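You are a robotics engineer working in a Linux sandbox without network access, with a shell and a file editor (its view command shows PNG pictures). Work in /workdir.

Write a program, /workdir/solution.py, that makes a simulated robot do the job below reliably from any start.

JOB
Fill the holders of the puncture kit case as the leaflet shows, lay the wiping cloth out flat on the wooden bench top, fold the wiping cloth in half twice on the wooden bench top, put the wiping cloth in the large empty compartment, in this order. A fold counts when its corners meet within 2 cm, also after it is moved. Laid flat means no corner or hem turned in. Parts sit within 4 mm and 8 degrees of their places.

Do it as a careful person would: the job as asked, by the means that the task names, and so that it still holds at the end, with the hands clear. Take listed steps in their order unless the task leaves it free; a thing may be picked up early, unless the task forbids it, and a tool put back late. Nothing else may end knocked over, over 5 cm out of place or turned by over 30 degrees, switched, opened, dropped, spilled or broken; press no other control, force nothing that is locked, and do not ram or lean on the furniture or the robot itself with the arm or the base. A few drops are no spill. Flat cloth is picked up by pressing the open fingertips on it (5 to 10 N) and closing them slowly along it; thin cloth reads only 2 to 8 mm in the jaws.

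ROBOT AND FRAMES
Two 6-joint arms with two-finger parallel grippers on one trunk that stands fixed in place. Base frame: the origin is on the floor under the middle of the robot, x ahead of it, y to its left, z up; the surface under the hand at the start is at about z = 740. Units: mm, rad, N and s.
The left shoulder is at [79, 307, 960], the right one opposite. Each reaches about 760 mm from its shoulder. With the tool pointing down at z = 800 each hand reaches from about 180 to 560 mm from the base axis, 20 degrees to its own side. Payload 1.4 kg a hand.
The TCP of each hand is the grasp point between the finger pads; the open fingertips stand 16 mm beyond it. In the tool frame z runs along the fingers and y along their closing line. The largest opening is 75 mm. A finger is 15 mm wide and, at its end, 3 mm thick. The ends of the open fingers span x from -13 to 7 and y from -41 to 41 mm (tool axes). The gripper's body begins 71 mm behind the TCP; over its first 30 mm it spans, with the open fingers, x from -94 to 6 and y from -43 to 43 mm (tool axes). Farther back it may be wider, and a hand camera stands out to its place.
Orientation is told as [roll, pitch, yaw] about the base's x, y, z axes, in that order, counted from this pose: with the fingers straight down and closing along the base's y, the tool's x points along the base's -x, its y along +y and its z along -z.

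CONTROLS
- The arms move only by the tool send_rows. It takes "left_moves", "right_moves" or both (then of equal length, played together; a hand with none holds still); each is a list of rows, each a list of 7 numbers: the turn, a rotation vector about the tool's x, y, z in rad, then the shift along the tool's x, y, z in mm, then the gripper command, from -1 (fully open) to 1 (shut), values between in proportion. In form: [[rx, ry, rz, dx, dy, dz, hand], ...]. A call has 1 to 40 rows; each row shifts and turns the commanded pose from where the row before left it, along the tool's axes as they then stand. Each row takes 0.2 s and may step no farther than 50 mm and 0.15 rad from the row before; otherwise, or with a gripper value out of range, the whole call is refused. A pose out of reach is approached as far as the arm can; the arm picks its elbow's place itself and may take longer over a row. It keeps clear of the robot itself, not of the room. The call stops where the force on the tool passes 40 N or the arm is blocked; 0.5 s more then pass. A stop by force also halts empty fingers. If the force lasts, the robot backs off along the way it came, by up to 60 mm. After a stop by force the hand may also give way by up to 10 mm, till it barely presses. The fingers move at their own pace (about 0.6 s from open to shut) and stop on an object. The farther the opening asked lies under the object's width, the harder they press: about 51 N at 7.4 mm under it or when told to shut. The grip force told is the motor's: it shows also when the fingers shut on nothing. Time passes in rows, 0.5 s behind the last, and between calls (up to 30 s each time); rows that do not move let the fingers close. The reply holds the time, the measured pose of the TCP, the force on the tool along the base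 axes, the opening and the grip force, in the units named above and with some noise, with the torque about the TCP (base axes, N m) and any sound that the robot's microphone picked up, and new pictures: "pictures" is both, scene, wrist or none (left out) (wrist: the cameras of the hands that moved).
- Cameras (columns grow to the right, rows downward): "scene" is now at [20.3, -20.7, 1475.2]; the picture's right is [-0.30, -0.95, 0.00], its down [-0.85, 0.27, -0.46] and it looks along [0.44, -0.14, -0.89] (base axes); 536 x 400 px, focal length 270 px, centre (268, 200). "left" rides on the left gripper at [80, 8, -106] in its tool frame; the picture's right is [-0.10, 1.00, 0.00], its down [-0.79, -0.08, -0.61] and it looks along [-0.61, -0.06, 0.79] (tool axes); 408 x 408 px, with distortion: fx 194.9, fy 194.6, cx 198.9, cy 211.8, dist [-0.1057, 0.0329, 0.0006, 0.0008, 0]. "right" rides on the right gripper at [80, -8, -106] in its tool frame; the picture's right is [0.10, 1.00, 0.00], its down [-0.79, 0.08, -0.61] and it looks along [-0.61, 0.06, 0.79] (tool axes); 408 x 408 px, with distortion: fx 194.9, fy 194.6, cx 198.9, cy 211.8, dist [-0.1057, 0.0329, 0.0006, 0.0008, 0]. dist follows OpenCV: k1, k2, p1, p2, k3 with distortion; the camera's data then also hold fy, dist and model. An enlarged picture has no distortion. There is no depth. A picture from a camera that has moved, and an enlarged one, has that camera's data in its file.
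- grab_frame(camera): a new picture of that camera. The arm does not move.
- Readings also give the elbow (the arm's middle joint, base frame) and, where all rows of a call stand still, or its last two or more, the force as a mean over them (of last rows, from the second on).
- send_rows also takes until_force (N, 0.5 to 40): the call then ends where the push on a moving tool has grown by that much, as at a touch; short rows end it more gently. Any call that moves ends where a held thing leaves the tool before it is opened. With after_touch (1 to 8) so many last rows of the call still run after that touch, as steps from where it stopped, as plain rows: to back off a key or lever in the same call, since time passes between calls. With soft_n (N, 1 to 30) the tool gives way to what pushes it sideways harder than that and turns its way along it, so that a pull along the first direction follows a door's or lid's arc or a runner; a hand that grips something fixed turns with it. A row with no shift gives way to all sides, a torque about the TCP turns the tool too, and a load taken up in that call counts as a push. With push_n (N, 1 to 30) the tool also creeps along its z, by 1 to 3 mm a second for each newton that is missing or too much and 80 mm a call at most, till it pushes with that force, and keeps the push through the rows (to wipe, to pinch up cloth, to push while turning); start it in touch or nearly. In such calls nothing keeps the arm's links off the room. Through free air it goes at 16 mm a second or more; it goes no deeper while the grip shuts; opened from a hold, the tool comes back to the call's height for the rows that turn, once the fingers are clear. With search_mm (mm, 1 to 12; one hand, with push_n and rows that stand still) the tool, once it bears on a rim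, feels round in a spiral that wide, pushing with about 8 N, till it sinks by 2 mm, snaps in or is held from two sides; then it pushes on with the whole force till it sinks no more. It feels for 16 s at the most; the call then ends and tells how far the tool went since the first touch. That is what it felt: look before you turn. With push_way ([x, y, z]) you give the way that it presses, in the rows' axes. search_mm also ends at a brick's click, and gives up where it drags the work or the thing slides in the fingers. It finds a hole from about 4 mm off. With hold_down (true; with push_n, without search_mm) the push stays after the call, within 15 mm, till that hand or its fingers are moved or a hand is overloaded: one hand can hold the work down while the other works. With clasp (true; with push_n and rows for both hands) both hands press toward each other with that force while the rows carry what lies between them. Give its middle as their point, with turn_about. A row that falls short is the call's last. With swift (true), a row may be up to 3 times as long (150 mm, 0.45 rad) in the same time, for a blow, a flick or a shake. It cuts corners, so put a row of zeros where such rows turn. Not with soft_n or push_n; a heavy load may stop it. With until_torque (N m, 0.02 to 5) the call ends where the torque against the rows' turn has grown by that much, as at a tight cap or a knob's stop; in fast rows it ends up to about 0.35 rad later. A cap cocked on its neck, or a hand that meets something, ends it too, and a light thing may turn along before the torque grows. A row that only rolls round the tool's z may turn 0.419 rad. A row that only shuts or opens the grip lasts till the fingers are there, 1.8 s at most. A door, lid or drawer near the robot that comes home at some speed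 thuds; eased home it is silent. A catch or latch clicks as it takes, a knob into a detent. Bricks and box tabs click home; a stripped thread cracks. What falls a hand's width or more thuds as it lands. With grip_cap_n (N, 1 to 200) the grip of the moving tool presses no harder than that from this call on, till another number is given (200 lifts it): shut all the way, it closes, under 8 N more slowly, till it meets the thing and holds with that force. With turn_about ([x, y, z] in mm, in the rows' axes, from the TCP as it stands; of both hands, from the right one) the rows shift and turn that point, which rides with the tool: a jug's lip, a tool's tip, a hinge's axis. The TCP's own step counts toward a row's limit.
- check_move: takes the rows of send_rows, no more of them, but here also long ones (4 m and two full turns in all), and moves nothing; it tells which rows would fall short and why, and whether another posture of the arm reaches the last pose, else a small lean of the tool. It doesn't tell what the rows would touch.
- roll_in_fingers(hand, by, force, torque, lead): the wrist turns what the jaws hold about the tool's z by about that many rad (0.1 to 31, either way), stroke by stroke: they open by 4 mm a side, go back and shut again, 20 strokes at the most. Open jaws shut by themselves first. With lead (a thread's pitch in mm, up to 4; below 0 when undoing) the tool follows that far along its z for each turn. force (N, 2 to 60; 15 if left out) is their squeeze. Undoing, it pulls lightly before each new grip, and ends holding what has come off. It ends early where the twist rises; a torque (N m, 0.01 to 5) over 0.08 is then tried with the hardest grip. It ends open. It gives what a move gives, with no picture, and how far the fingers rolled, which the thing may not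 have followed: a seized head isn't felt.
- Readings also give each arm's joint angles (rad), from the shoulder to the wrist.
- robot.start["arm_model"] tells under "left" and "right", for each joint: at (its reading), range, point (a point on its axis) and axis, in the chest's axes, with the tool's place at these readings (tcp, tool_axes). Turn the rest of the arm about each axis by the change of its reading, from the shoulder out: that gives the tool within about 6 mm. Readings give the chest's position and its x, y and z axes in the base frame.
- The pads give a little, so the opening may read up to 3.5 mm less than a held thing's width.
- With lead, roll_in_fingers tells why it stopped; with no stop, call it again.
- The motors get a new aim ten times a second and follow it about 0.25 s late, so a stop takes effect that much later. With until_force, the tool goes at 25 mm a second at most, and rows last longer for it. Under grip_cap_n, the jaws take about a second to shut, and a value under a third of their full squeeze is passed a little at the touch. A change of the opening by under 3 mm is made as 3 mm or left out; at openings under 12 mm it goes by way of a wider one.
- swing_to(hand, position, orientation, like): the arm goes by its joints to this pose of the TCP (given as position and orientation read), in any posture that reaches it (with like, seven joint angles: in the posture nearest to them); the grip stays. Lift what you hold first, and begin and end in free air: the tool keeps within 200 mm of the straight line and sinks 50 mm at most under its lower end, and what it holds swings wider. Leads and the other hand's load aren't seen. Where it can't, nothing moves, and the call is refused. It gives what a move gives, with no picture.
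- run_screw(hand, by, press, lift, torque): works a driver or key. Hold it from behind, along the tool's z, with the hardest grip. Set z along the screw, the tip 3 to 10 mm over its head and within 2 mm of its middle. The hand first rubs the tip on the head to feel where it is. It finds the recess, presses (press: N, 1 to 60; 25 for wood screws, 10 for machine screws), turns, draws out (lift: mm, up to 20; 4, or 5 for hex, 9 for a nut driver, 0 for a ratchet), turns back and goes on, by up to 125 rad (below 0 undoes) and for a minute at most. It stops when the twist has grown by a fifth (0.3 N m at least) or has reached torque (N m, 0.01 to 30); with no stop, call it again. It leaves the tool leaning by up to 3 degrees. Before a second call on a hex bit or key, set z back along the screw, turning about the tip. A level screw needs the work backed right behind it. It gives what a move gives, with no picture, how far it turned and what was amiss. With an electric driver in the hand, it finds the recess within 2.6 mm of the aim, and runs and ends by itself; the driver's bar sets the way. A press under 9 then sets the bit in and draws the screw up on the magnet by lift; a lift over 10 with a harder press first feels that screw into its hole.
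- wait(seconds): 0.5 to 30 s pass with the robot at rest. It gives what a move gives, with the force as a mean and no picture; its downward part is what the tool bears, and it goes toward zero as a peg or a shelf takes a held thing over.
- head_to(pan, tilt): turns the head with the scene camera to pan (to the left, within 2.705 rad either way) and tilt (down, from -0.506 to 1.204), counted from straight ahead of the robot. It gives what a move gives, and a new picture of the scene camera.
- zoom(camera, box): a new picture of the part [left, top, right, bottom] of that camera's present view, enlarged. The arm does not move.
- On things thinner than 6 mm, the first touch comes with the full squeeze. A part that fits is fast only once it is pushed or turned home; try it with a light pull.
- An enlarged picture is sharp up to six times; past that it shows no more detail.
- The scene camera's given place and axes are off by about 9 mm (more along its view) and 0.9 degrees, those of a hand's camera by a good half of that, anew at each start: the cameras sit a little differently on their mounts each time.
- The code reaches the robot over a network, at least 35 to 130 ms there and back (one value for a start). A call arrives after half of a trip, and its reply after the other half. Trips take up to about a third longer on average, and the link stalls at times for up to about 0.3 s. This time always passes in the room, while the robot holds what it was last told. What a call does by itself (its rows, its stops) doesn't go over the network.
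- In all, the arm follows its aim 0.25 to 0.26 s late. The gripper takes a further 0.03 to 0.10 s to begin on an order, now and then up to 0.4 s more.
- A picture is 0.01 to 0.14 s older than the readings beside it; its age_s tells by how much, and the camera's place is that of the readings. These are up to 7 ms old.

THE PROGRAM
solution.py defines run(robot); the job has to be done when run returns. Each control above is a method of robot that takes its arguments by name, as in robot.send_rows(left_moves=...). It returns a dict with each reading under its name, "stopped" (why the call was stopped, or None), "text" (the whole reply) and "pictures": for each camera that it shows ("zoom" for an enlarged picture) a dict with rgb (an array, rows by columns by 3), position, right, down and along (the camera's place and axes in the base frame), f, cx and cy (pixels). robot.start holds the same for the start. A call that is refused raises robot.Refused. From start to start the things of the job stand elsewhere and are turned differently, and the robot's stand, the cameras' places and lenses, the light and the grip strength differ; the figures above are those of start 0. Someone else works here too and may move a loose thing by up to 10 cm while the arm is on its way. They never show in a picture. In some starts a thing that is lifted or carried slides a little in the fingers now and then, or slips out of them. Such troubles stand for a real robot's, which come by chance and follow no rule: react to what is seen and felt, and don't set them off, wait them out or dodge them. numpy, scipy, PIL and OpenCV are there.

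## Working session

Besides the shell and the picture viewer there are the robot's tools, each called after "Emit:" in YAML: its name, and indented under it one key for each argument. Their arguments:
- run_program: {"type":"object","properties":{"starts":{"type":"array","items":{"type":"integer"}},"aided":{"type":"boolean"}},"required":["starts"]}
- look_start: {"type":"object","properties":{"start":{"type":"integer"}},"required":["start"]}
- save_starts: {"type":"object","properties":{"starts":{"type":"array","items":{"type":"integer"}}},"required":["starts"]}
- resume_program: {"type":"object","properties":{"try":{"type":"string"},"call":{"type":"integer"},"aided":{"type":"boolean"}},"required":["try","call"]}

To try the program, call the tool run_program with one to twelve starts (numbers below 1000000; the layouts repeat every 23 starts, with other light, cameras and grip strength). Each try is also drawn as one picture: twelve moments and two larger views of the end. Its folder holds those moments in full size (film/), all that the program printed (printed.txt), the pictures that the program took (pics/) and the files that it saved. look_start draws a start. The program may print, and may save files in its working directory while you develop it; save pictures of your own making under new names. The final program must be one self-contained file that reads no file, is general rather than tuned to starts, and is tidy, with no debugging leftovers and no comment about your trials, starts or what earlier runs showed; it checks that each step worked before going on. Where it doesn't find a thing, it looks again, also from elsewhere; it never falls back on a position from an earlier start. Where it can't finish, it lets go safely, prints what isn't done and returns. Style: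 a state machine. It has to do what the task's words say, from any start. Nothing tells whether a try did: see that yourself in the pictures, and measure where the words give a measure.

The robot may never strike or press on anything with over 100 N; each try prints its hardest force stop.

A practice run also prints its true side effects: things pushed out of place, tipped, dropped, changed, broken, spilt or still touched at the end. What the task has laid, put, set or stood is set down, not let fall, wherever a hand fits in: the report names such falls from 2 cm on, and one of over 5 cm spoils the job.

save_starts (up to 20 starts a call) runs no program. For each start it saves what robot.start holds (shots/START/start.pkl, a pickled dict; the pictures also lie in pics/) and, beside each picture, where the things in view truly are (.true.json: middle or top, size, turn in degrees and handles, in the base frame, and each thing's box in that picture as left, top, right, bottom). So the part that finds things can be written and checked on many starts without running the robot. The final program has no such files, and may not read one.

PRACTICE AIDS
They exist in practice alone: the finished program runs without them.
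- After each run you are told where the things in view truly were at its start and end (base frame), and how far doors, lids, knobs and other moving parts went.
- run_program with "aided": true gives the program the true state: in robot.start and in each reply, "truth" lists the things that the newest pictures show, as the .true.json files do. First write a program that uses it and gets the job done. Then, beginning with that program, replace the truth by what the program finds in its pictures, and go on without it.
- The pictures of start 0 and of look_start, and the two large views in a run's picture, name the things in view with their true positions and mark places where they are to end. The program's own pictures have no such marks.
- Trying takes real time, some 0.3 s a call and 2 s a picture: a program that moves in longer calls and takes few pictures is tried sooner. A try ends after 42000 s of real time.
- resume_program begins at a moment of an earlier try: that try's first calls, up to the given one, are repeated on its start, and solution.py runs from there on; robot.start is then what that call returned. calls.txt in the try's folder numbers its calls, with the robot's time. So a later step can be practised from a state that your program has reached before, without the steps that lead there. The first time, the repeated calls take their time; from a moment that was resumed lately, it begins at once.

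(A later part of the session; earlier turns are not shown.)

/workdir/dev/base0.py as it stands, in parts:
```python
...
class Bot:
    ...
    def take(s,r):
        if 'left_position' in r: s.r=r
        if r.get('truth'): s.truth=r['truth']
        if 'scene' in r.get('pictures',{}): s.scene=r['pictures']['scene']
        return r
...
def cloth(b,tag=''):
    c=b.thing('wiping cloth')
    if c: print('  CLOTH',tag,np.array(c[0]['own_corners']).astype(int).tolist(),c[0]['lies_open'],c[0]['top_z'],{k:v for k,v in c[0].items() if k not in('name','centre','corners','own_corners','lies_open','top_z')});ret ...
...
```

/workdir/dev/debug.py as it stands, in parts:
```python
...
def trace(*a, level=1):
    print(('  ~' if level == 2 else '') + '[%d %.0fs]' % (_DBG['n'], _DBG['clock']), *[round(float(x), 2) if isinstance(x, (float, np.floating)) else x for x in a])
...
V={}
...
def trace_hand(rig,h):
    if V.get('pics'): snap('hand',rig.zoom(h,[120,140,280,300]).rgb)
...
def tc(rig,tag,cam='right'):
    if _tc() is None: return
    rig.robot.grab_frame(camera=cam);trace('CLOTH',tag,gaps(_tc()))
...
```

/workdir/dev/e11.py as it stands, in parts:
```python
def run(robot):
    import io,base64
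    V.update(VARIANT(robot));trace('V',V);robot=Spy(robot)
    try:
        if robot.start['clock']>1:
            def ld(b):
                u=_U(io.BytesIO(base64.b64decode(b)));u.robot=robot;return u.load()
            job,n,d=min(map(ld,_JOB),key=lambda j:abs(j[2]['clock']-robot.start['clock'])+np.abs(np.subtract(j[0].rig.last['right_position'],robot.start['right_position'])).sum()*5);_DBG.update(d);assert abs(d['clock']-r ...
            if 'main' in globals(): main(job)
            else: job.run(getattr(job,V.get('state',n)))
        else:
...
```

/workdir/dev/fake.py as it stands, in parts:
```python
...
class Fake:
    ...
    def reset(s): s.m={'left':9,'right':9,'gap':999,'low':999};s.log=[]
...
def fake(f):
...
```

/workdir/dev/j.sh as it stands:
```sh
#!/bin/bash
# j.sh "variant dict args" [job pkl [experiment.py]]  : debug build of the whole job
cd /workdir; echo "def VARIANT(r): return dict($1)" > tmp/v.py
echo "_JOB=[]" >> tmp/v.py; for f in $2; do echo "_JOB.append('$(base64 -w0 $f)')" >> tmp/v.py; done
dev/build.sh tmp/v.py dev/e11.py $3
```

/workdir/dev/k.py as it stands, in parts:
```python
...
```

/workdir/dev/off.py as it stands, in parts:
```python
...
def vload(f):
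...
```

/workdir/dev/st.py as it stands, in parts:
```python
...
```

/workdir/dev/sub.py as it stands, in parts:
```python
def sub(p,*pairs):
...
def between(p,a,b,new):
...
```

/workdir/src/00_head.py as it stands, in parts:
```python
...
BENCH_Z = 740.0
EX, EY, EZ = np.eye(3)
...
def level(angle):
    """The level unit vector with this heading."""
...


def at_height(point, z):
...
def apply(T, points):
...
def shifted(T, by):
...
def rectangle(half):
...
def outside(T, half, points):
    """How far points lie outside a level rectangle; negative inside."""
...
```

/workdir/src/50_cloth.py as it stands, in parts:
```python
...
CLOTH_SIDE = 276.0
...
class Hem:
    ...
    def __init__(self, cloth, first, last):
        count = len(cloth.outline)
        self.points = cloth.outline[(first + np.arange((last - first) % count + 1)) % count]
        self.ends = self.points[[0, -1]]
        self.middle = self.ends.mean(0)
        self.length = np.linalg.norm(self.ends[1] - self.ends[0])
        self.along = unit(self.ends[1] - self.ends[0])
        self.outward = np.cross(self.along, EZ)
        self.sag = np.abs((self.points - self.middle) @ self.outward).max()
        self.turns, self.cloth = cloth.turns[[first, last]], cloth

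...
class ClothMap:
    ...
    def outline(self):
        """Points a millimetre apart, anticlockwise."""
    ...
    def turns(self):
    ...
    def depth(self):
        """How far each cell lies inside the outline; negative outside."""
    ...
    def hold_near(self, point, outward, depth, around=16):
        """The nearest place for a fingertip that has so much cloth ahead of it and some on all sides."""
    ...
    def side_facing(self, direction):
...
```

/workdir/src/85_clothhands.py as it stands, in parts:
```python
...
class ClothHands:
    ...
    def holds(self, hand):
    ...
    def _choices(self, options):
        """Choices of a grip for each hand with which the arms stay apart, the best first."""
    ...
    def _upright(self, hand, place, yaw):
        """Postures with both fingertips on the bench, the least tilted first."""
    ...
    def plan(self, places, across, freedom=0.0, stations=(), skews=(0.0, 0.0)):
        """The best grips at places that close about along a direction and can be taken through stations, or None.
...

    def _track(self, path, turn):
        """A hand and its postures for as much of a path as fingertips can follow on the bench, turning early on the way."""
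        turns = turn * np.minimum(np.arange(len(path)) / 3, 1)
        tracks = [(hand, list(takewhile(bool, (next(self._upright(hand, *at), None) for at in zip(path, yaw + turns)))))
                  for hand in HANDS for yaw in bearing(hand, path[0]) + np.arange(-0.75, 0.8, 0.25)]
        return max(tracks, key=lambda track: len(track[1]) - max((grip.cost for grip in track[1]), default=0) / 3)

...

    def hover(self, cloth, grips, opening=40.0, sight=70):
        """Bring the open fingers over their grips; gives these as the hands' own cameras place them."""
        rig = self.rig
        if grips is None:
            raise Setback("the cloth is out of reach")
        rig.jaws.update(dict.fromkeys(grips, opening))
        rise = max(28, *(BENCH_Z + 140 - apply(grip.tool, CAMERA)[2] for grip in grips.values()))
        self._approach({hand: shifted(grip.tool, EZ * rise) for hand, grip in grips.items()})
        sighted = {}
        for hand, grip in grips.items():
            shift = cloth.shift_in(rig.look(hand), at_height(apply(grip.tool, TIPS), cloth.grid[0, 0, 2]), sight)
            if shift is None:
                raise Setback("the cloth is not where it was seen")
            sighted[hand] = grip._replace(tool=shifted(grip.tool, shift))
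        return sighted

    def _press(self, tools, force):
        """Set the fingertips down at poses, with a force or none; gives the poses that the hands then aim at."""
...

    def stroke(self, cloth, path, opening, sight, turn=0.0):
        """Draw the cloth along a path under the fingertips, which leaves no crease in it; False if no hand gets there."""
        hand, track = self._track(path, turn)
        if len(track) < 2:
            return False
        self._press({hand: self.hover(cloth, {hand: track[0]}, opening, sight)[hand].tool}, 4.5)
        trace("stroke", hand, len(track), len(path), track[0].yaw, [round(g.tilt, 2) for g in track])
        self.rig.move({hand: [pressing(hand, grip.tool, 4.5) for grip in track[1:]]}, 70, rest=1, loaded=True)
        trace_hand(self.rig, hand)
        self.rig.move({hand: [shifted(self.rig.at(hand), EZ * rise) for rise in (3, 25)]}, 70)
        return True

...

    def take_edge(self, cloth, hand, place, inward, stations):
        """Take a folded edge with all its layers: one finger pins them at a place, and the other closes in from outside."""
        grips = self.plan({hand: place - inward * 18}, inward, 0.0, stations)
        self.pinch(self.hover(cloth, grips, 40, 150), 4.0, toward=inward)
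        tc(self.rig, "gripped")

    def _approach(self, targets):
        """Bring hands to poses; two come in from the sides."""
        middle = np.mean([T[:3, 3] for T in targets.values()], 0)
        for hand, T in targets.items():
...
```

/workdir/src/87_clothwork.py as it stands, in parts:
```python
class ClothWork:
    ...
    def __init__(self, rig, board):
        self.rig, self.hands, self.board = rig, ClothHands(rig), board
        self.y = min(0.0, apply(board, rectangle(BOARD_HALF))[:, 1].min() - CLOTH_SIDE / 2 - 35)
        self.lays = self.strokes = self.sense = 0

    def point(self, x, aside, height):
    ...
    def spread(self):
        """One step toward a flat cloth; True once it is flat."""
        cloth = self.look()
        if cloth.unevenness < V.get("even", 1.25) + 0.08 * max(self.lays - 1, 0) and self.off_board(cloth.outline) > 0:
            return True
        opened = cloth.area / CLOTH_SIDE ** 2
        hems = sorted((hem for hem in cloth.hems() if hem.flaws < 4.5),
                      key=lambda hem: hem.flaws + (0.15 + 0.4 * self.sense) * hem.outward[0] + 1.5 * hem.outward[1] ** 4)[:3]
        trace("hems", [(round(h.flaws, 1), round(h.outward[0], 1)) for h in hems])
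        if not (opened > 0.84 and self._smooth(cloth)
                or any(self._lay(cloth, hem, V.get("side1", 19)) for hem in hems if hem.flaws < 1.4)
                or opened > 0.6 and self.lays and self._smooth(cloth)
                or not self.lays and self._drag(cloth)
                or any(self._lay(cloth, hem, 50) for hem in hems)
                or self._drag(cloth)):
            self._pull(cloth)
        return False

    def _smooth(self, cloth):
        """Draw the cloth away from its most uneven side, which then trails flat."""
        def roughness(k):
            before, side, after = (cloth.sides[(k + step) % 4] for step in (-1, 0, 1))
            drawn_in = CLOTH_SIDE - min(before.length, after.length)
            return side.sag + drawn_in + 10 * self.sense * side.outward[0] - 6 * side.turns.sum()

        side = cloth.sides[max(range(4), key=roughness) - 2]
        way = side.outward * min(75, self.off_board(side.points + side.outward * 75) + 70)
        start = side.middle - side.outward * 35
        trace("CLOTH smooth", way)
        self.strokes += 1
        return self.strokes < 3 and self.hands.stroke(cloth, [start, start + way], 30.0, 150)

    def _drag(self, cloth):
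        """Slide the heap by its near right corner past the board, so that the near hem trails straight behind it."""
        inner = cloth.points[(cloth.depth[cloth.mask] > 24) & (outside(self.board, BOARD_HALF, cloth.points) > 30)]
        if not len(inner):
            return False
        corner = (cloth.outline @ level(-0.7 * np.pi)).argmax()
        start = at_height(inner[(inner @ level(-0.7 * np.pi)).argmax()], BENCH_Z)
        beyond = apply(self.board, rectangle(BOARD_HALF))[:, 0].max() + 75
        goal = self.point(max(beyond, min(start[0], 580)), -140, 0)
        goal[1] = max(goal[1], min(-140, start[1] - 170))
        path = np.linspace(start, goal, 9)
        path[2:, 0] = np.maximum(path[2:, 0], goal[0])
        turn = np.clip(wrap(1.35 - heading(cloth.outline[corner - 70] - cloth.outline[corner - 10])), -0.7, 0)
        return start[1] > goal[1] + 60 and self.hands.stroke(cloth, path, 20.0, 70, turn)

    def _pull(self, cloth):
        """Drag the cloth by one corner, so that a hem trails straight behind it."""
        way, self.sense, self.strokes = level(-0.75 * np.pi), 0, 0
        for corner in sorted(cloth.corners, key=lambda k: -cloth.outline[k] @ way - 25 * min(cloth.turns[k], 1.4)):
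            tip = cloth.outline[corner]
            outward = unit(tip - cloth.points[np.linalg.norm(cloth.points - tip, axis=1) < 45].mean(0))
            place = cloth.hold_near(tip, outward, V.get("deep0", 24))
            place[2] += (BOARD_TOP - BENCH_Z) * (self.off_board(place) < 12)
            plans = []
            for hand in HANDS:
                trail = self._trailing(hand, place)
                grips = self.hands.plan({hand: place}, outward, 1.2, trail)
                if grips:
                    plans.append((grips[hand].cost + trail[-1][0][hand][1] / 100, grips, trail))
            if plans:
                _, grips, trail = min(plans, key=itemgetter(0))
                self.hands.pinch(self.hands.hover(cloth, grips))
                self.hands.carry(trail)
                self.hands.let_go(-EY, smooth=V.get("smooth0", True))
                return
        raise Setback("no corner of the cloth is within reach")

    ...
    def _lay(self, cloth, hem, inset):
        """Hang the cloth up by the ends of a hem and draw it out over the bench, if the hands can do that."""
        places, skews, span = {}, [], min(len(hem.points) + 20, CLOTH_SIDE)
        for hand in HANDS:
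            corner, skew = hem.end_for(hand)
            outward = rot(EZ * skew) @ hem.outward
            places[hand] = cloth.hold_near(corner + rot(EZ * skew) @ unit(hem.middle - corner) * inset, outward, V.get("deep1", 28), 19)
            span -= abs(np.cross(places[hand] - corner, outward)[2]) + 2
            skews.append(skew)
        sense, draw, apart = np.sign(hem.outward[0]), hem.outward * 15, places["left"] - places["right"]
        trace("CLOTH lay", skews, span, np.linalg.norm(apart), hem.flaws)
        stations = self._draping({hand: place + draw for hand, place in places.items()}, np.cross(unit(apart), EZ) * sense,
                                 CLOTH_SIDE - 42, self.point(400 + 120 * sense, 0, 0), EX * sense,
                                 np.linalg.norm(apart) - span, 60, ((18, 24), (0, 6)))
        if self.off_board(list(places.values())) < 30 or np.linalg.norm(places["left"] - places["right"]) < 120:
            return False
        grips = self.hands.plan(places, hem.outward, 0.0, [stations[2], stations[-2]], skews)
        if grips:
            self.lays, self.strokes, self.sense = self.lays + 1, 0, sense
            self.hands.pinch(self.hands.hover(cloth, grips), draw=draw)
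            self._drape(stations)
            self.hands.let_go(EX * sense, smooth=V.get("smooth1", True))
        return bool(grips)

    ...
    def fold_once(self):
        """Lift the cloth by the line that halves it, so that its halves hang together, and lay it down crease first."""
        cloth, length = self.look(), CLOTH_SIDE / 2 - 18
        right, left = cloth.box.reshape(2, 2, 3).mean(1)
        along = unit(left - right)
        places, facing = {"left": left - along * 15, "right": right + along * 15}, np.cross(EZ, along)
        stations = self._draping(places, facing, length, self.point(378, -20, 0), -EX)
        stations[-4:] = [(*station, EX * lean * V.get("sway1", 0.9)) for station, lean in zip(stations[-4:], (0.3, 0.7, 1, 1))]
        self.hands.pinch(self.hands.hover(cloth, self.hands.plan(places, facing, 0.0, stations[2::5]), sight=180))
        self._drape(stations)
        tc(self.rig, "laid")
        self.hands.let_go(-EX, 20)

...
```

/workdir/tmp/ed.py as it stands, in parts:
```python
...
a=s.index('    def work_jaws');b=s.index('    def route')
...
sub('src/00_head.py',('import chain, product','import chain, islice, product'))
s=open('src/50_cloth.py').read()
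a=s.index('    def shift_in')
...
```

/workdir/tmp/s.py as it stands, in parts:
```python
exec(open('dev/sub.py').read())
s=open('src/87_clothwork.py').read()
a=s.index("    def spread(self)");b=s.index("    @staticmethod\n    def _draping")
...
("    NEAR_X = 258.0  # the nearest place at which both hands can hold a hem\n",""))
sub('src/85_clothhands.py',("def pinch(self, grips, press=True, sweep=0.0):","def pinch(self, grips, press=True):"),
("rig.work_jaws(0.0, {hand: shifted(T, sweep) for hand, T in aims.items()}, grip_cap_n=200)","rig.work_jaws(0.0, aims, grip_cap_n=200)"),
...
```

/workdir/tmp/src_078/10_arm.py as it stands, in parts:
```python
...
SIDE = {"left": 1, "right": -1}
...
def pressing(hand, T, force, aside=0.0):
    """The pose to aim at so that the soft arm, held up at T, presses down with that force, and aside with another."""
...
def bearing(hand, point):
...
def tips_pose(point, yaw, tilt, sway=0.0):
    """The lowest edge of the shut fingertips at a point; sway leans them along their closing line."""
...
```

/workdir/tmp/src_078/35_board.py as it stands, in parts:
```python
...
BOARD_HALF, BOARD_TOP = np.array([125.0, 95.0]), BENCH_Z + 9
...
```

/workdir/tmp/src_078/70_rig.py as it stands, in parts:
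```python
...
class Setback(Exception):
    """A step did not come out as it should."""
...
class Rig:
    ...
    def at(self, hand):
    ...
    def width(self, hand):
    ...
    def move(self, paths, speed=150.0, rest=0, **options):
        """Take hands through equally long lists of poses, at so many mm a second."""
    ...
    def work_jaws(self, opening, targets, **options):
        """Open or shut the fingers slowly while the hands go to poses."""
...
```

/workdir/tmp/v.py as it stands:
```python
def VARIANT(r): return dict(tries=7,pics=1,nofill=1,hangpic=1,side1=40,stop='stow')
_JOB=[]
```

View /workdir/tmp/m.png

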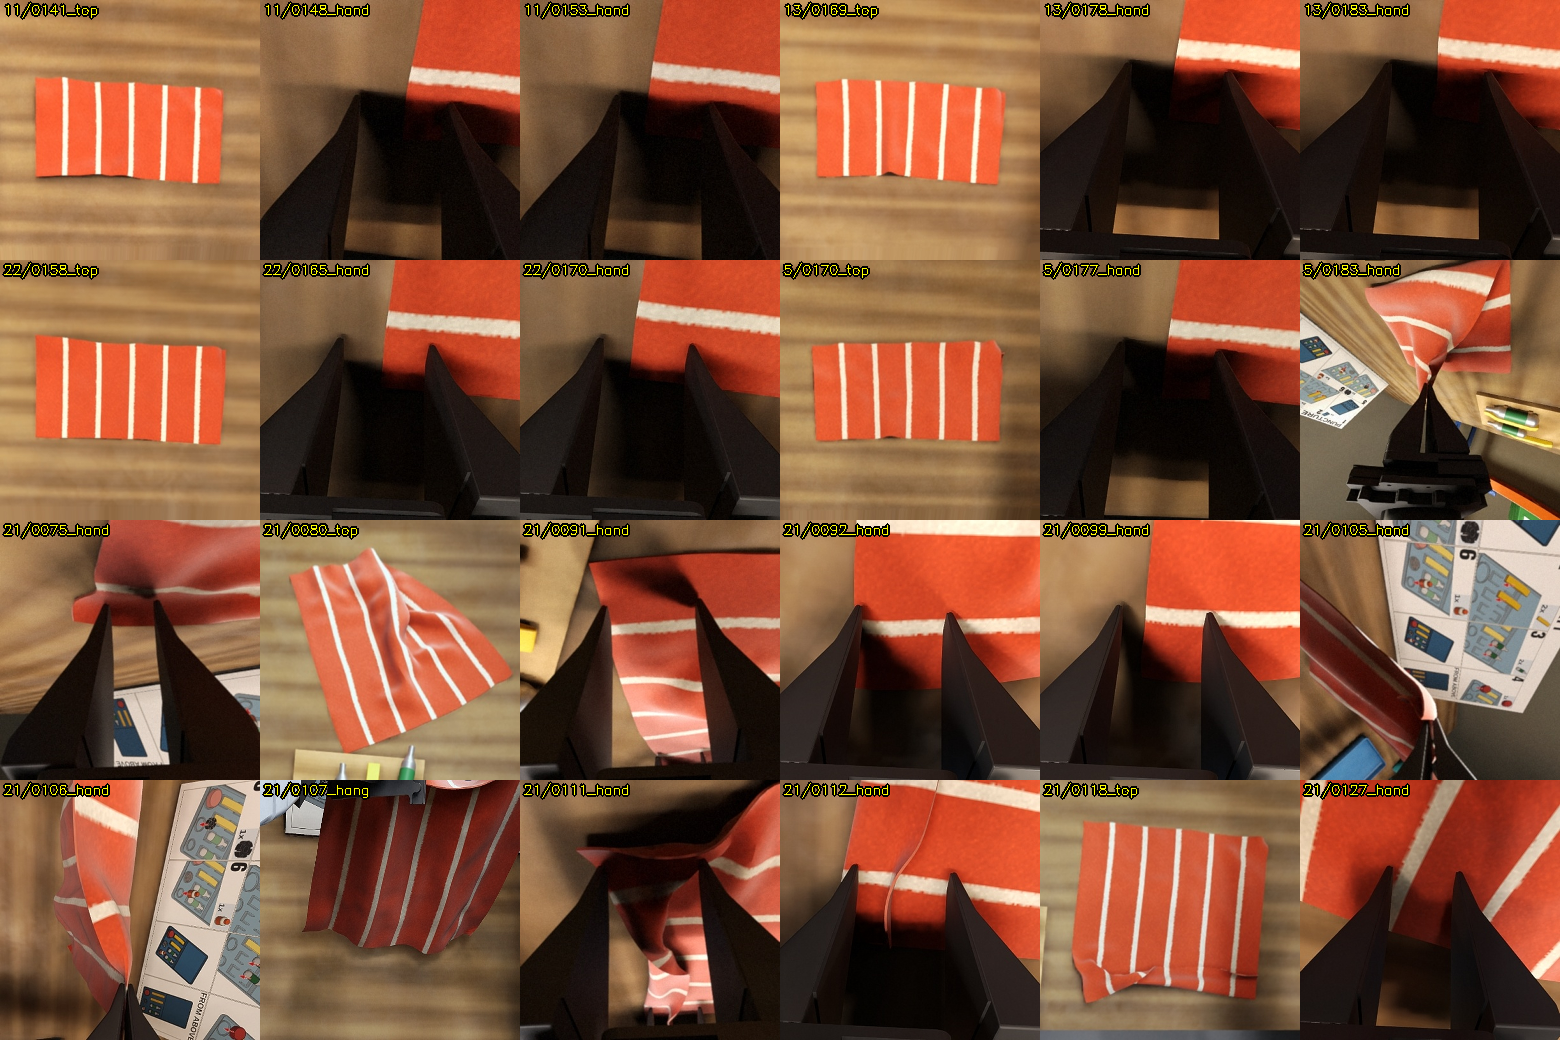

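```bash
cd /workdir && cp -r src tmp/src_083 && cat > tmp/p.py <<'E'
exec(open('dev/sub.py').read())
H='src/85_clothhands.py';W='src/87_clothwork.py'
between(H,'    def _track(self','    # Moves','''    def _track(self, paths, off):
        """Postures for as much of their paths as the hands' fingertips can follow on the bench."""
        yaws = {hand: bearing(hand, path[0]) + off * SIDE[hand] for hand, path in paths.items()}
        options = ({hand: list(islice(self._upright(hand, place, yaws[hand]), 1)) for hand, place in zip(paths, places)}
                   for places in zip(*paths.values()))
        return list(takewhile(bool, (next(self._choices(option), None) for option in options)))

''')
between(H,'    def stroke(self','    def take_edge','''    def stroke(self, cloth, *paths, sight=150):
        """Draw the cloth along one path or two under the fingertips, which leaves no crease in it; False if out of reach."""
        self.room = 20
        track = max((self._track(dict(zip(hands, paths)), off)
                     for hands in combinations(HANDS, len(paths)) for off in np.arange(-0.75, 0.8, 0.25)),
                    key=lambda track: len(track) - max((grip.cost for step in track for grip in step.values()), default=0) / 3)
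        if len(track) < 2:
            return False
        hands = self._press({hand: grip.tool for hand, grip in self.hover(cloth, track[0], 20.0, sight).items()}, 4.5)
        trace("stroke", "both" if len(hands) > 1 else list(hands)[0], len(track), len(paths[0]))
        self.rig.move({hand: [pressing(hand, step[hand].tool, 4.5) for step in track[1:]] for hand in hands}, 70, rest=1, loaded=True)
        for hand in hands: trace_hand(self.rig, hand)
        self.rig.move({hand: [shifted(self.rig.at(hand), EZ * rise) for rise in (3, 25)] for hand in hands}, 70)
        return True

    def pinch(self, cloth, grips, sight=70, press=PRESS, toward=0 * EZ):
        """Press the fingers on the cloth, shut them and lift them a little.

        Where layers must not shift, the fingers shut toward the one that pins them down.
        """
        rig, way = self.rig, toward * 18
        for force in (press, 1.6 * press):
            tools = {hand: grip.tool for hand, grip in self.hover(cloth, grips, 40.0, sight).items()}
            aims = self._press(tools, force)
            rig.work_jaws(0.0, {hand: shifted(T, way) for hand, T in aims.items()}, grip_cap_n=200)
            rig.move({hand: [shifted(T, way + EZ * 8)] for hand, T in tools.items()}, 70)
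            self.grips.update(grips)
            for hand in tools: trace("pinch", hand, grips[hand].yaw, grips[hand].tilt, rig.width(hand))
            grips = {hand: grip for hand, grip in grips.items() if not self.holds(hand)}
            if not grips:
                return
        raise Setback("the fingers did not get hold of the cloth")

''')
between(H,'    def take_edge','        tc(self.rig, "gripped")','''    def take_edge(self, cloth, hand, place, inward, stations):
        """Take a folded edge with all its layers: one finger pins them at a place, and the other, a little lower,
        closes in from outside."""
        grips = self.plan({hand: place - inward * 18}, inward, 0.0, stations)
        for grip in list((grips or {}).values()):
            sway = V.get("dip", 0.07) * inward @ level(grip.yaw + np.pi / 2)
            grips[hand] = grip._replace(tool=tips_pose(place - inward * 18, grip.yaw, grip.tilt, sway))
        self.pinch(cloth, grips, 150, 4.0, inward)
''')
sub(H,('def hover(self, cloth, grips, opening=40.0, sight=70)','def hover(self, cloth, grips, opening, sight)'))
between(W,'        if not (opened > 0.84','    def _smooth(self','''        if not (self._drag(cloth)
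                or opened < 0.9 and self._fetch(cloth)
                or opened < 0.9 and any(self._stretch(cloth, hem) for hem in hems if hem.flaws < 2)
                or opened > 0.75 and self._smooth(cloth)
                or any(self._lay(cloth, hem, 19 if hem.flaws < 1.4 else 45) for hem in hems)):
            self._pull(cloth)
        return False

    def _fetch(self, cloth):
        """Draw the cloth toward the robot by the middle of its near side."""
        side = cloth.side_facing(-EX)
        start = at_height(cloth.hold_near(side.middle, side.outward, 24, 20), BENCH_Z)
        return start[0] > 340 and self.hands.stroke(cloth, np.linspace(start, self.point(265, 0, 0), 6))

    def _stretch(self, cloth, hem):
        """Draw the sides that start from a hem apart, until they are square to it."""
        self.stretches += 1
        run, paths = 60 + 60 * self.stretches, []
        for corner, end, sense in zip(hem.corners, hem.ends, (-1, 1)):
            start = cloth.hold_near(np.take(cloth.outline, corner + sense * run, 0, mode="wrap"), EX, 0, 20)
            goal = hem.middle - hem.outward * run + hem.along * sense * (CLOTH_SIDE / 2 - 18)
            paths.append(np.linspace(at_height(start, BENCH_Z), at_height(goal, BENCH_Z), 3))
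        trace("CLOTH stretch", [int(np.linalg.norm(p[2] - p[0])) for p in paths])
        return self.stretches < 3 and self.hands.stroke(cloth, *sorted(paths, key=lambda path: -path[0, 1]))

''')
between(W,'    def _drag(self','    def _pull(self','''    def _drag(self, cloth):
        """Slide the heap sideways past the board by its near right corner, so that the near hem trails straight behind it."""
        inner = cloth.points[(cloth.depth[cloth.mask] > 24) & (outside(self.board, BOARD_HALF, cloth.points) > 30)]
        if not len(inner) or cloth.outline[:, 1].max() < self.y + 175:
            return False
        start = at_height(inner[(inner @ level(-0.62 * np.pi)).argmax()], BENCH_Z)
        beyond = apply(self.board, rectangle(BOARD_HALF))[:, 0].max() + 75
        path = np.linspace(start, self.point(min(start[0], 580), -135, 0), 9)
        path[2:, 0] = np.maximum(path[2:, 0], min(beyond, start[0] + 80))
        return start[1] > path[-1, 1] + 30 and self.hands.stroke(cloth, path, sight=70)

''')
sub(W,('self.lays = self.strokes =','self.lays = self.stretches = self.strokes ='),('[start, start + way], 30.0, 150','[start, start + way]'),('self.strokes < 3','self.strokes < 4'),
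('self.hands.pinch(self.hands.hover(cloth, grips))','self.hands.pinch(cloth, grips)'),('self.hands.pinch(self.hands.hover(cloth, grips), draw=draw)','self.hands.pinch(cloth, grips)'),
('self.hands.pinch(self.hands.hover(cloth, self.hands.plan(places, facing, 0.0, stations[2::5]), sight=180))','self.hands.pinch(cloth, self.hands.plan(places, facing, 0.0, stations[2::5]), 180)'),
('sense, draw, apart = np.sign(hem.outward[0]), hem.outward * 15,','sense, apart = np.sign(hem.outward[0]),'),('{hand: place + draw for hand, place in places.items()}','places'),('V.get("deep1", 28)','V.get("deep1", 32)'))
sub('src/50_cloth.py',('self.turns, self.cloth = cloth.turns[[first, last]], cloth','self.corners, self.turns, self.cloth = (first, last), cloth.turns[[first, last]], cloth'))
E
python3 tmp/p.py; grep -n "^from\|^import\|^HANDS" src/00_head.py; sed -i 's/from itertools import .*/from itertools import combinations, islice, product, takewhile/' src/00_head.py; grep -n "itertools" tmp/src_083/00_head.py
cat > tmp/t3.py <<'E'
exec(open('dev/fake.py').read())
T=tips_pose(np.array([400,0,740.]),0.3,0,0.07);a,b=apply(T,[[0,20,16],[0,-20,16]]);print('side toward yaw+90 is higher by',(a-b)[2]*np.sign((a-b)@level(0.3+np.pi/2)))
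run=sys.argv[1]
for s in map(int,sys.argv[3:]):
    job=fake(sorted(glob.glob('runs/%s_start%d/*jspread.pkl'%(run,s)))[0]);fs=sorted(glob.glob('runs/%s_start%d/*_v.pkl'%(run,s)));print('\n==',s,int(job.cloth.y),end=' ');job.cloth.stretches=0
    for f in fs[:int(sys.argv[2])]:
        job.seen=[vload(f)[2]];t=time.time();job.rig.robot.reset()
        globals()['trace']=lambda *a,level=1:a[0] in('stroke','CLOTH stretch') and print(*[np.round(x,2) if not isinstance(x,str) else x for x in a],end=' ')
        try: job.cloth.spread()
        except Setback as e: print(e)
        print('|',end=' ')
E
python3 tmp/t3.py 083 4 1 6 14 18 21
```

```text
5:from collections import Counter, namedtuple
6:from copy import copy
7:from functools import cached_property
8:from itertools import chain, product, takewhile
9:from operator import itemgetter
11:import cv2
12:import numpy as np
13:from scipy import ndimage
14:from scipy.spatial import ConvexHull, cKDTree
15:from scipy.spatial.transform import Rotation
17:HANDS = ("left", "right")
8:from itertools import chain, product, takewhile
side toward yaw+90 is higher by 2.7977138935012817

== 1 -95 stroke left 7 9 | stroke right 9 9 | stroke right 6 6 | stroke right 2 2 | 
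== 6 -200 stroke left 4 9 | stroke right 9 9 | stroke right 9 9 | stroke right 6 6 | 
== 14 -97 stroke left 5 9 | stroke right 9 9 | stroke right 6 6 | stroke right 6 6 | 
== 18 -256 stroke left 3 9 | stroke right 9 9 | CLOTH stretch [ 3 16] stroke both 3 3 | stroke right 2 2 | 
== 21 -201 stroke right 9 9 | stroke right 9 9 | CLOTH stretch [8 8] stroke both 3 3 | CLOTH stretch [3 9] stroke both 3 3 | 
```

```bash
cd /workdir && sed -i 's/from itertools import .*/from itertools import chain, combinations, islice, product, takewhile/' src/00_head.py; dev/j.sh "tries=9,pics=1,nofill=1,stop='stow'"
```

```text
(no output)
```

Emit:
run_program:
  starts: [2,5,6,11,13,18,21,22]
  aided: true

```text
start 2: the program ran to its end; ended at 292 s after 206 calls; force stops 0; side effects: none; picture: runs/084_start2/film.png
truly, at the start (base frame, mm): puncture kit case middle [339.0, -52.0, 751.0], turned -91.0 degrees; tyre lever middle [395.0, 105.0, 755.0], turned -90.0 degrees; tyre lever middle [330.0, 153.0, 755.0], turned -90.0 degrees; gas cartridge middle [330.0, 197.0, 760.0], turned -90.0 degrees; gas cartridge middle [284.0, 100.0, 760.0], turned -61.0 degrees; patch tin middle [349.0, 258.0, 760.0], turned -45.0 degrees; spoke key middle [248.0, 238.0, 757.0], turned 10.0 degrees; glue bottle middle [182.0, 129.0, 775.0], turned -170.0 degrees; wiping cloth middle [555.0, 296.0, 757.0], its own corners [[578.0, 324.0, 744.0], [626.0, 273.0, 741.0], [494.0, 244.0, 741.0], [462.0, 387.0, 739.0]], 27% lying open; wooden bench top top [540.0, -250.0, 740.0], turned -90.0 degrees; large empty compartment top [435.0, -54.0, 744.0], turned -91.0 degrees; puncture parts board middle [270.0, 175.0, 746.0], turned -90.0 degrees
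truly, at the end (base frame, mm): puncture kit case middle [398.0, -473.0, 751.0], turned -91.0 degrees; tyre lever middle [395.0, 105.0, 755.0], turned -90.0 degrees; tyre lever middle [330.0, 153.0, 755.0], turned -90.0 degrees; gas cartridge middle [330.0, 197.0, 760.0], turned -90.0 degrees; gas cartridge middle [284.0, 100.0, 760.0], turned -61.0 degrees; patch tin middle [349.0, 258.0, 760.0], turned -45.0 degrees; spoke key middle [248.0, 238.0, 757.0], turned 10.0 degrees; glue bottle middle [182.0, 129.0, 775.0], turned -170.0 degrees; wiping cloth middle [388.0, -71.0, 742.0], its own corners [[490.0, 93.0, 742.0], [546.0, -164.0, 741.0], [287.0, -229.0, 752.0], [230.0, 31.0, 741.0]], 98% lying open; wooden bench top top [540.0, -250.0, 740.0], turned -90.0 degrees; puncture parts board middle [270.0, 175.0, 746.0], turned -90.0 degrees

start 5: the program ran to its end; ended at 265 s after 209 calls; force stops 0; side effects: none; picture: runs/084_start5/film.png
truly, at the start (base frame, mm): puncture kit case middle [438.0, -147.0, 751.0], turned -87.0 degrees; tyre lever middle [327.0, 201.0, 755.0], turned -78.0 degrees; tyre lever middle [369.0, 103.0, 755.0], turned -94.0 degrees; gas cartridge middle [371.0, 147.0, 760.0], turned -94.0 degrees; gas cartridge middle [366.0, 57.0, 760.0], turned -94.0 degrees; patch tin middle [254.0, 51.0, 760.0], turned -81.0 degrees; spoke key middle [264.0, 117.0, 757.0], turned 52.0 degrees; glue bottle middle [227.0, 219.0, 775.0], turned 13.0 degrees; wiping cloth middle [609.0, 244.0, 756.0], its own corners [[634.0, 284.0, 741.0], [673.0, 223.0, 741.0], [537.0, 170.0, 741.0], [514.0, 338.0, 734.0]], 28% lying open; wooden bench top top [590.0, -300.0, 740.0], turned -90.0 degrees; large empty compartment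 top [533.0, -142.0, 744.0], turned -87.0 degrees; puncture parts board middle [310.0, 129.0, 746.0], turned -94.0 degrees
truly, at the end (base frame, mm): puncture kit case middle [407.0, -529.0, 751.0], turned -87.0 degrees; tyre lever middle [327.0, 201.0, 755.0], turned -78.0 degrees; tyre lever middle [369.0, 103.0, 755.0], turned -94.0 degrees; gas cartridge middle [366.0, 57.0, 760.0], turned -94.0 degrees; patch tin middle [254.0, 51.0, 760.0], turned -81.0 degrees; spoke key middle [264.0, 117.0, 757.0], turned 52.0 degrees; glue bottle middle [227.0, 219.0, 775.0], turned 13.0 degrees; wiping cloth middle [349.0, -135.0, 742.0], its own corners [[457.0, 27.0, 743.0], [505.0, -237.0, 741.0], [238.0, -295.0, 742.0], [221.0, -22.0, 742.0]], 95% lying open; wooden bench top top [590.0, -300.0, 740.0], turned -90.0 degrees; large empty compartment top [503.0, -524.0, 744.0], turned -87.0 degrees; puncture parts board middle [310.0, 129.0, 746.0], turned -94.0 degrees

start 6: the program ran to its end; ended at 286 s after 214 calls; force stops 0; side effects: none; picture: runs/084_start6/film.png
truly, at the start (base frame, mm): puncture kit case middle [453.0, -196.0, 751.0], turned -105.0 degrees; tyre lever middle [475.0, 170.0, 754.0], turned -110.0 degrees; tyre lever middle [439.0, 48.0, 755.0], turned -89.0 degrees; gas cartridge middle [438.0, 92.0, 760.0], turned -89.0 degrees; gas cartridge middle [484.0, -6.0, 760.0], turned -105.0 degrees; patch tin middle [310.0, 6.0, 760.0], turned -89.0 degrees; spoke key middle [308.0, 76.0, 757.0], turned -89.0 degrees; glue bottle middle [342.0, 152.0, 775.0], turned -35.0 degrees; wiping cloth middle [689.0, 132.0, 756.0], its own corners [[745.0, 161.0, 741.0], [758.0, 89.0, 741.0], [627.0, 53.0, 743.0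], [675.0, 258.0, 741.0]], 32% lying open; large empty compartment top [546.0, -220.0, 744.0], turned -105.0 degrees; torch middle [489.0, 644.0, 970.0], turned 1.0 degrees; puncture parts board middle [378.0, 69.0, 746.0], turned -89.0 degrees
truly, at the end (base frame, mm): puncture kit case middle [406.0, -614.0, 751.0], turned -104.0 degrees; tyre lever middle [439.0, 48.0, 755.0], turned -89.0 degrees; gas cartridge middle [484.0, -6.0, 760.0], turned -105.0 degrees; patch tin middle [310.0, 6.0, 760.0], turned -89.0 degrees; spoke key middle [308.0, 76.0, 757.0], turned -89.0 degrees; wiping cloth middle [363.0, -203.0, 743.0], its own corners [[499.0, -64.0, 743.0], [493.0, -336.0, 741.0], [229.0, -340.0, 741.0], [227.0, -72.0, 742.0]], 94% lying open; wooden bench top top [640.0, -350.0, 740.0], turned -90.0 degrees; large empty compartment top [500.0, -637.0, 744.0], turned -104.0 degrees; puncture parts board middle [378.0, 69.0, 746.0], turned -89.0 degrees

start 11: the program ran to its end; ended at 297 s after 215 calls; force stops 0; side effects: none; picture: runs/084_start11/film.png
truly, at the start (base frame, mm): puncture kit case middle [453.0, -28.0, 751.0], turned -99.0 degrees; tyre lever middle [367.0, 325.0, 754.0], turned -34.0 degrees; tyre lever middle [385.0, 202.0, 755.0], turned -93.0 degrees; gas cartridge middle [387.0, 245.0, 760.0], turned -93.0 degrees; gas cartridge middle [383.0, 155.0, 760.0], turned -93.0 degrees; patch tin middle [268.0, 177.0, 760.0], turned 42.0 degrees; spoke key middle [289.0, 240.0, 757.0], turned 93.0 degrees; glue bottle middle [291.0, 293.0, 775.0], turned -9.0 degrees; wiping cloth middle [601.0, 311.0, 757.0], its own corners [[632.0, 347.0, 745.0], [666.0, 295.0, 741.0], [518.0, 282.0, 741.0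], [532.0, 416.0, 741.0]], 28% lying open; wooden bench top top [590.0, -200.0, 740.0], turned -90.0 degrees; large empty compartment top [547.0, -44.0, 744.0], turned -99.0 degrees; puncture parts board middle [326.0, 226.0, 746.0], turned -93.0 degrees
truly, at the end (base frame, mm): puncture kit case middle [394.0, -435.0, 751.0], turned -99.0 degrees; tyre lever middle [367.0, 325.0, 754.0], turned -34.0 degrees; tyre lever middle [385.0, 202.0, 755.0], turned -93.0 degrees; gas cartridge middle [387.0, 245.0, 760.0], turned -93.0 degrees; gas cartridge middle [383.0, 155.0, 760.0], turned -93.0 degrees; patch tin middle [268.0, 177.0, 760.0], turned 42.0 degrees; spoke key middle [289.0, 240.0, 757.0], turned 93.0 degrees; glue bottle middle [291.0, 293.0, 775.0], turned -9.0 degrees; wiping cloth middle [429.0, -69.0, 742.0], its own corners [[504.0, 65.0, 744.0], [483.0, -203.0, 742.0], [481.0, -209.0, 741.0], [502.0, 65.0, 741.0]], 50% lying open; wooden bench top top [590.0, -200.0, 740.0], turned -90.0 degrees; large empty compartment top [489.0, -450.0, 744.0], turned -99.0 degrees; puncture parts board middle [326.0, 226.0, 746.0], turned -93.0 degrees

start 13: the program ran to its end; ended at 277 s after 208 calls; force stops 0; side effects: none; picture: runs/084_start13/film.png
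truly, at the start (base frame, mm): puncture kit case middle [459.0, -105.0, 751.0], turned -79.0 degrees; tyre lever middle [478.0, 270.0, 755.0], turned 139.0 degrees; tyre lever middle [447.0, 151.0, 755.0], turned -80.0 degrees; gas cartridge middle [439.0, 194.0, 760.0], turned -80.0 degrees; gas cartridge middle [454.0, 105.0, 760.0], turned -80.0 degrees; patch tin middle [352.0, 98.0, 760.0], turned -52.0 degrees; spoke key middle [321.0, 170.0, 757.0], turned -160.0 degrees; glue bottle middle [317.0, 236.0, 775.0], turned -124.0 degrees; wiping cloth middle [710.0, 244.0, 755.0], its own corners [[736.0, 271.0, 747.0], [775.0, 217.0, 741.0], [625.0, 151.0, 741.0], [617.0, 343.0, 741.0]], 32% lying open; wooden bench top top [640.0, -250.0, 740.0], turned -90.0 degrees; large empty compartment top [553.0, -87.0, 744.0], turned -79.0 degrees; puncture parts board middle [384.0, 162.0, 746.0], turned -80.0 degrees
truly, at the end (base frame, mm): puncture kit case middle [414.0, -527.0, 751.0], turned -80.0 degrees; patch tin middle [352.0, 98.0, 760.0], turned -52.0 degrees; spoke key middle [321.0, 170.0, 757.0], turned -160.0 degrees; glue bottle middle [317.0, 236.0, 775.0], turned -124.0 degrees; wiping cloth middle [354.0, -114.0, 743.0], its own corners [[464.0, 45.0, 742.0], [505.0, -223.0, 741.0], [237.0, -261.0, 741.0], [233.0, 2.0, 742.0]], 88% lying open; wooden bench top top [640.0, -250.0, 740.0], turned -90.0 degrees; large empty compartment top [509.0, -510.0, 744.0], turned -80.0 degrees; puncture parts board middle [384.0, 162.0, 746.0], turned -80.0 degrees

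start 18: the program ran to its end; ended at 254 s after 200 calls; force stops 0; side effects: none; picture: runs/084_start18/film.png
truly, at the start (base frame, mm): puncture kit case middle [446.0, -235.0, 751.0], turned 96.0 degrees; tyre lever middle [417.0, 121.0, 751.0], turned -80.0 degrees; tyre lever middle [401.0, -4.0, 755.0], turned -90.0 degrees; gas cartridge middle [401.0, 40.0, 760.0], turned -90.0 degrees; gas cartridge middle [416.0, -50.0, 760.0], turned -89.0 degrees; patch tin middle [280.0, -66.0, 760.0], turned 153.0 degrees; spoke key middle [314.0, 18.0, 757.0], turned -87.0 degrees; glue bottle middle [291.0, 154.0, 753.0], turned 1.0 degrees; wiping cloth middle [609.0, 126.0, 755.0], its own corners [[681.0, 136.0, 741.0], [662.0, 65.0, 741.0], [499.0, 109.0, 743.0], [626.0, 236.0, 727.0]], 30% lying open; wooden bench top top [590.0, -400.0, 740.0], turned -90.0 degrees; large empty compartment top [350.0, -246.0, 744.0], turned 96.0 degrees; puncture parts board middle [341.0, 18.0, 746.0], turned -90.0 degrees
truly, at the end (base frame, mm): puncture kit case middle [417.0, -647.0, 751.0], turned 98.0 degrees; tyre lever middle [417.0, 121.0, 751.0], turned -80.0 degrees; tyre lever middle [401.0, -4.0, 755.0], turned -90.0 degrees; gas cartridge middle [401.0, 40.0, 760.0], turned -90.0 degrees; gas cartridge middle [416.0, -50.0, 760.0], turned -89.0 degrees; patch tin middle [280.0, -66.0, 760.0], turned 153.0 degrees; spoke key middle [314.0, 18.0, 757.0], turned -87.0 degrees; glue bottle middle [291.0, 154.0, 753.0], turned 1.0 degrees; wiping cloth middle [466.0, -264.0, 743.0], its own corners [[589.0, -408.0, 743.0], [378.0, -371.0, 741.0], [326.0, -131.0, 743.0], [602.0, -132.0, 741.0]], 91% lying open; wooden bench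 top top [590.0, -400.0, 740.0], turned -90.0 degrees; large empty compartment top [322.0, -660.0, 744.0], turned 98.0 degrees; puncture kit leaflet middle [869.0, -323.0, 873.0], turned -90.0 degrees; puncture parts board middle [341.0, 18.0, 746.0], turned -90.0 degrees; torch middle [439.0, 594.0, 970.0], turned 1.0 degrees

start 21: the program ran to its end; ended at 285 s after 215 calls; force stops 0; side effects: none; picture: runs/084_start21/film.png
truly, at the start (base frame, mm): puncture kit case middle [356.0, -215.0, 751.0], turned -87.0 degrees; tyre lever middle [309.0, 179.0, 754.0], turned 17.0 degrees; tyre lever middle [309.0, 54.0, 755.0], turned -95.0 degrees; gas cartridge middle [313.0, 97.0, 760.0], turned -95.0 degrees; gas cartridge middle [338.0, 3.0, 760.0], turned -101.0 degrees; patch tin middle [177.0, 26.0, 760.0], turned -95.0 degrees; spoke key middle [198.0, 103.0, 757.0], turned 41.0 degrees; glue bottle middle [225.0, 152.0, 775.0], turned -173.0 degrees; wiping cloth middle [576.0, 206.0, 759.0], its own corners [[622.0, 229.0, 741.0], [639.0, 157.0, 741.0], [488.0, 156.0, 744.0], [541.0, 276.0, 692.0]], 26% lying open; wooden bench top top [540.0, -350.0, 740.0], turned -90.0 degrees; large empty compartment top [452.0, -210.0, 744.0], turned -87.0 degrees; puncture parts board middle [251.0, 80.0, 746.0], turned -95.0 degrees
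truly, at the end (base frame, mm): puncture kit case middle [392.0, -581.0, 751.0], turned -88.0 degrees; tyre lever middle [309.0, 179.0, 754.0], turned 17.0 degrees; tyre lever middle [309.0, 54.0, 755.0], turned -95.0 degrees; gas cartridge middle [313.0, 97.0, 760.0], turned -95.0 degrees; gas cartridge middle [338.0, 3.0, 760.0], turned -101.0 degrees; patch tin middle [177.0, 26.0, 760.0], turned -95.0 degrees; spoke key middle [198.0, 103.0, 757.0], turned 41.0 degrees; glue bottle middle [225.0, 152.0, 775.0], turned -173.0 degrees; wiping cloth middle [439.0, -148.0, 745.0], its own corners [[504.0, -84.0, 743.0], [498.0, -85.0, 751.0], [502.0, -80.0, 756.0], [506.0, -90.0, 741.0]], 25% lying open; wooden bench top top [540.0, -350.0, 740.0], turned -90.0 degrees; large empty compartment top [488.0, -578.0, 744.0], turned -88.0 degrees; torch middle [389.0, 644.0, 970.0], turned 1.0 degrees

start 22: the program ran to its end; ended at 252 s after 198 calls; force stops 0; side effects: none; picture: runs/084_start22/film.png
truly, at the start (base frame, mm): puncture kit case middle [432.0, 53.0, 751.0], turned -95.0 degrees; tyre lever middle [376.0, 385.0, 755.0], turned -91.0 degrees; tyre lever middle [374.0, 295.0, 755.0], turned -91.0 degrees; gas cartridge middle [375.0, 338.0, 760.0], turned -91.0 degrees; gas cartridge middle [373.0, 248.0, 760.0], turned -91.0 degrees; patch tin middle [268.0, 251.0, 760.0], turned -46.0 degrees; spoke key middle [236.0, 325.0, 757.0], turned -61.0 degrees; glue bottle middle [286.0, 395.0, 775.0], turned -111.0 degrees; wiping cloth middle [595.0, 408.0, 756.0], its own corners [[633.0, 449.0, 741.0], [672.0, 394.0, 741.0], [527.0, 317.0, 741.0], [534.0, 515.0, 741.0]], 30% lying open; wooden bench top top [590.0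, -100.0, 740.0], turned -90.0 degrees; large empty compartment top [528.0, 44.0, 744.0], turned -95.0 degrees; puncture parts board middle [314.0, 318.0, 746.0], turned -91.0 degrees
truly, at the end (base frame, mm): puncture kit case middle [401.0, -384.0, 751.0], turned -94.0 degrees; tyre lever middle [376.0, 385.0, 755.0], turned -91.0 degrees; tyre lever middle [374.0, 295.0, 755.0], turned -91.0 degrees; gas cartridge middle [375.0, 338.0, 760.0], turned -91.0 degrees; gas cartridge middle [373.0, 248.0, 760.0], turned -91.0 degrees; patch tin middle [268.0, 251.0, 760.0], turned -46.0 degrees; spoke key middle [236.0, 325.0, 757.0], turned -61.0 degrees; glue bottle middle [286.0, 395.0, 775.0], turned -111.0 degrees; wiping cloth middle [435.0, 58.0, 744.0], its own corners [[498.0, 119.0, 742.0], [497.0, 130.0, 749.0], [504.0, 129.0, 751.0], [497.0, 112.0, 741.0]], 28% lying open; wooden bench top top [590.0, -100.0, 740.0], turned -90.0 degrees; large empty compartment top [497.0, -391.0, 744.0], turned -94.0 degrees; puncture parts board middle [314.0, 318.0, 746.0], turned -91.0 degrees
```

```bash
cd /workdir && python3 dev/k.py runs/084* && python3 dev/st.py 200 8 190 $(for d in runs/084*; do ls $d/*_v.pkl | sed -n 2,9p; done)
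```

```text
11: [57 23k] Sl8/9 [71 45k] Sr9/9 [86 47k] Sr6/6 [101 56k] stretch [24, 8] stretch [27, 53] L L [130 70k u2.0] Sr2/2 [144 73k u1.3] Sl2/2 [159 73k u1.2] 
  @159 fold_once 
  @189 fold_twice [194 38k] pairs -2 -5 -1|-2 0 -3 w0.0 w0.0 213 !the fingers did not get hold of the cloth
13: [57 26k] Sl6/9 [73 58k] Sr9/9 [86 63k u5.0] Sr6/6 [100 65k u4.5] stretch [17, 21] Sb3/3 [120 68k u4.1] stretch [17, 21] Sb3/3 [141 70k u2.9] Sl2/2 [155 73k u1.6] Sl2/2 [169 73k u1.5] Sl2/2 L
18: [57 22k] Sl3/9 [71 25k] Sr9/9 [86 25k] Sr6/6 [100 59k] stretch [12, 14] Sb3/3 [120 60k] stretch [36, 17] Sb3/3 [144 60k] stretch [89, 26] stretch [62, 124] Sr2/2 [158 66k u3.8] stretch [180, 141] stretch [233, 255] stretch [370, 291] Sr2/2 [176 68k u3.3] Sr6/6 [190 68k u3.1] Sr2/2
2: [57 21k] Sl8/9 [71 49k] Sr9/9 [85 52k] Sr6/6 [99 55k] stretch [9, 24] Sb3/3 [121 54k] stretch [32, 57] stretch [96, 66] L L [152 68k u3.1] stretch [55, 106] stretch [162, 174] stretch [254, 224] Sr2/2 [166 74k u1.3] Sr2/2 [181 75k u1.3] Sr9/9 [196 66k u3.4] Sr6/6
21: [57 20k] Sr9/9 [71 59k] Sr6/6 [85 61k u6.1] stretch [26, 27] Sb3/3 [106 65k u5.0] stretch [23, 27] Sb3/3 [127 69k u3.3] Sr2/2 [143 73k u2.0] Sr9/9 [157 72k u1.2] 
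  @157 fold_once [160 72k u1.3] 
  @186 fold_twice [191 38k] pairs 1 -12 -2|-1 -4 -3 
  @211 stow [215 19k] gap 18 2 1 3|-5 0 11|0 5 16|3 -5 1
22: [57 23k] Sl9/9 [71 60k] Sr6/6 [85 60k] stretch [27, 29] Sb3/3 [106 64k u6.1] stretch [25, 28] Sb3/3 [127 70k u3.3] Sl2/2 [141 74k u1.1] 
  @141 fold_once 
  @169 fold_twice [174 38k] pairs 1 -10 -2|-2 -6 -4 w1.2 
  @194 stow [198 20k] gap 20 -1 -3 2|-2 8 9|5 6 11|-2 -10 1
5: [57 20k] Sl7/9 [71 44k] Sr9/9 [85 48k] Sr6/6 [99 59k] stretch [31, 24] Sb3/3 [119 64k u5.9] stretch [26, 26] Sb3/3 [142 69k u3.7] Sr2/2 [156 71k u2.9] Sl2/2 Sl2/2 [184 71k u2.7] L
6: [57 25k] Sl4/9 [72 45k] Sr9/9 [87 49k] Sr6/6 [104 59k] stretch [9, 20] Sb3/3 [124 58k] stretch [46, 44] Sb3/3 [147 69k u3.4] Sr2/2 Sr2/2 [175 70k u3.3] Sr2/2 L
```

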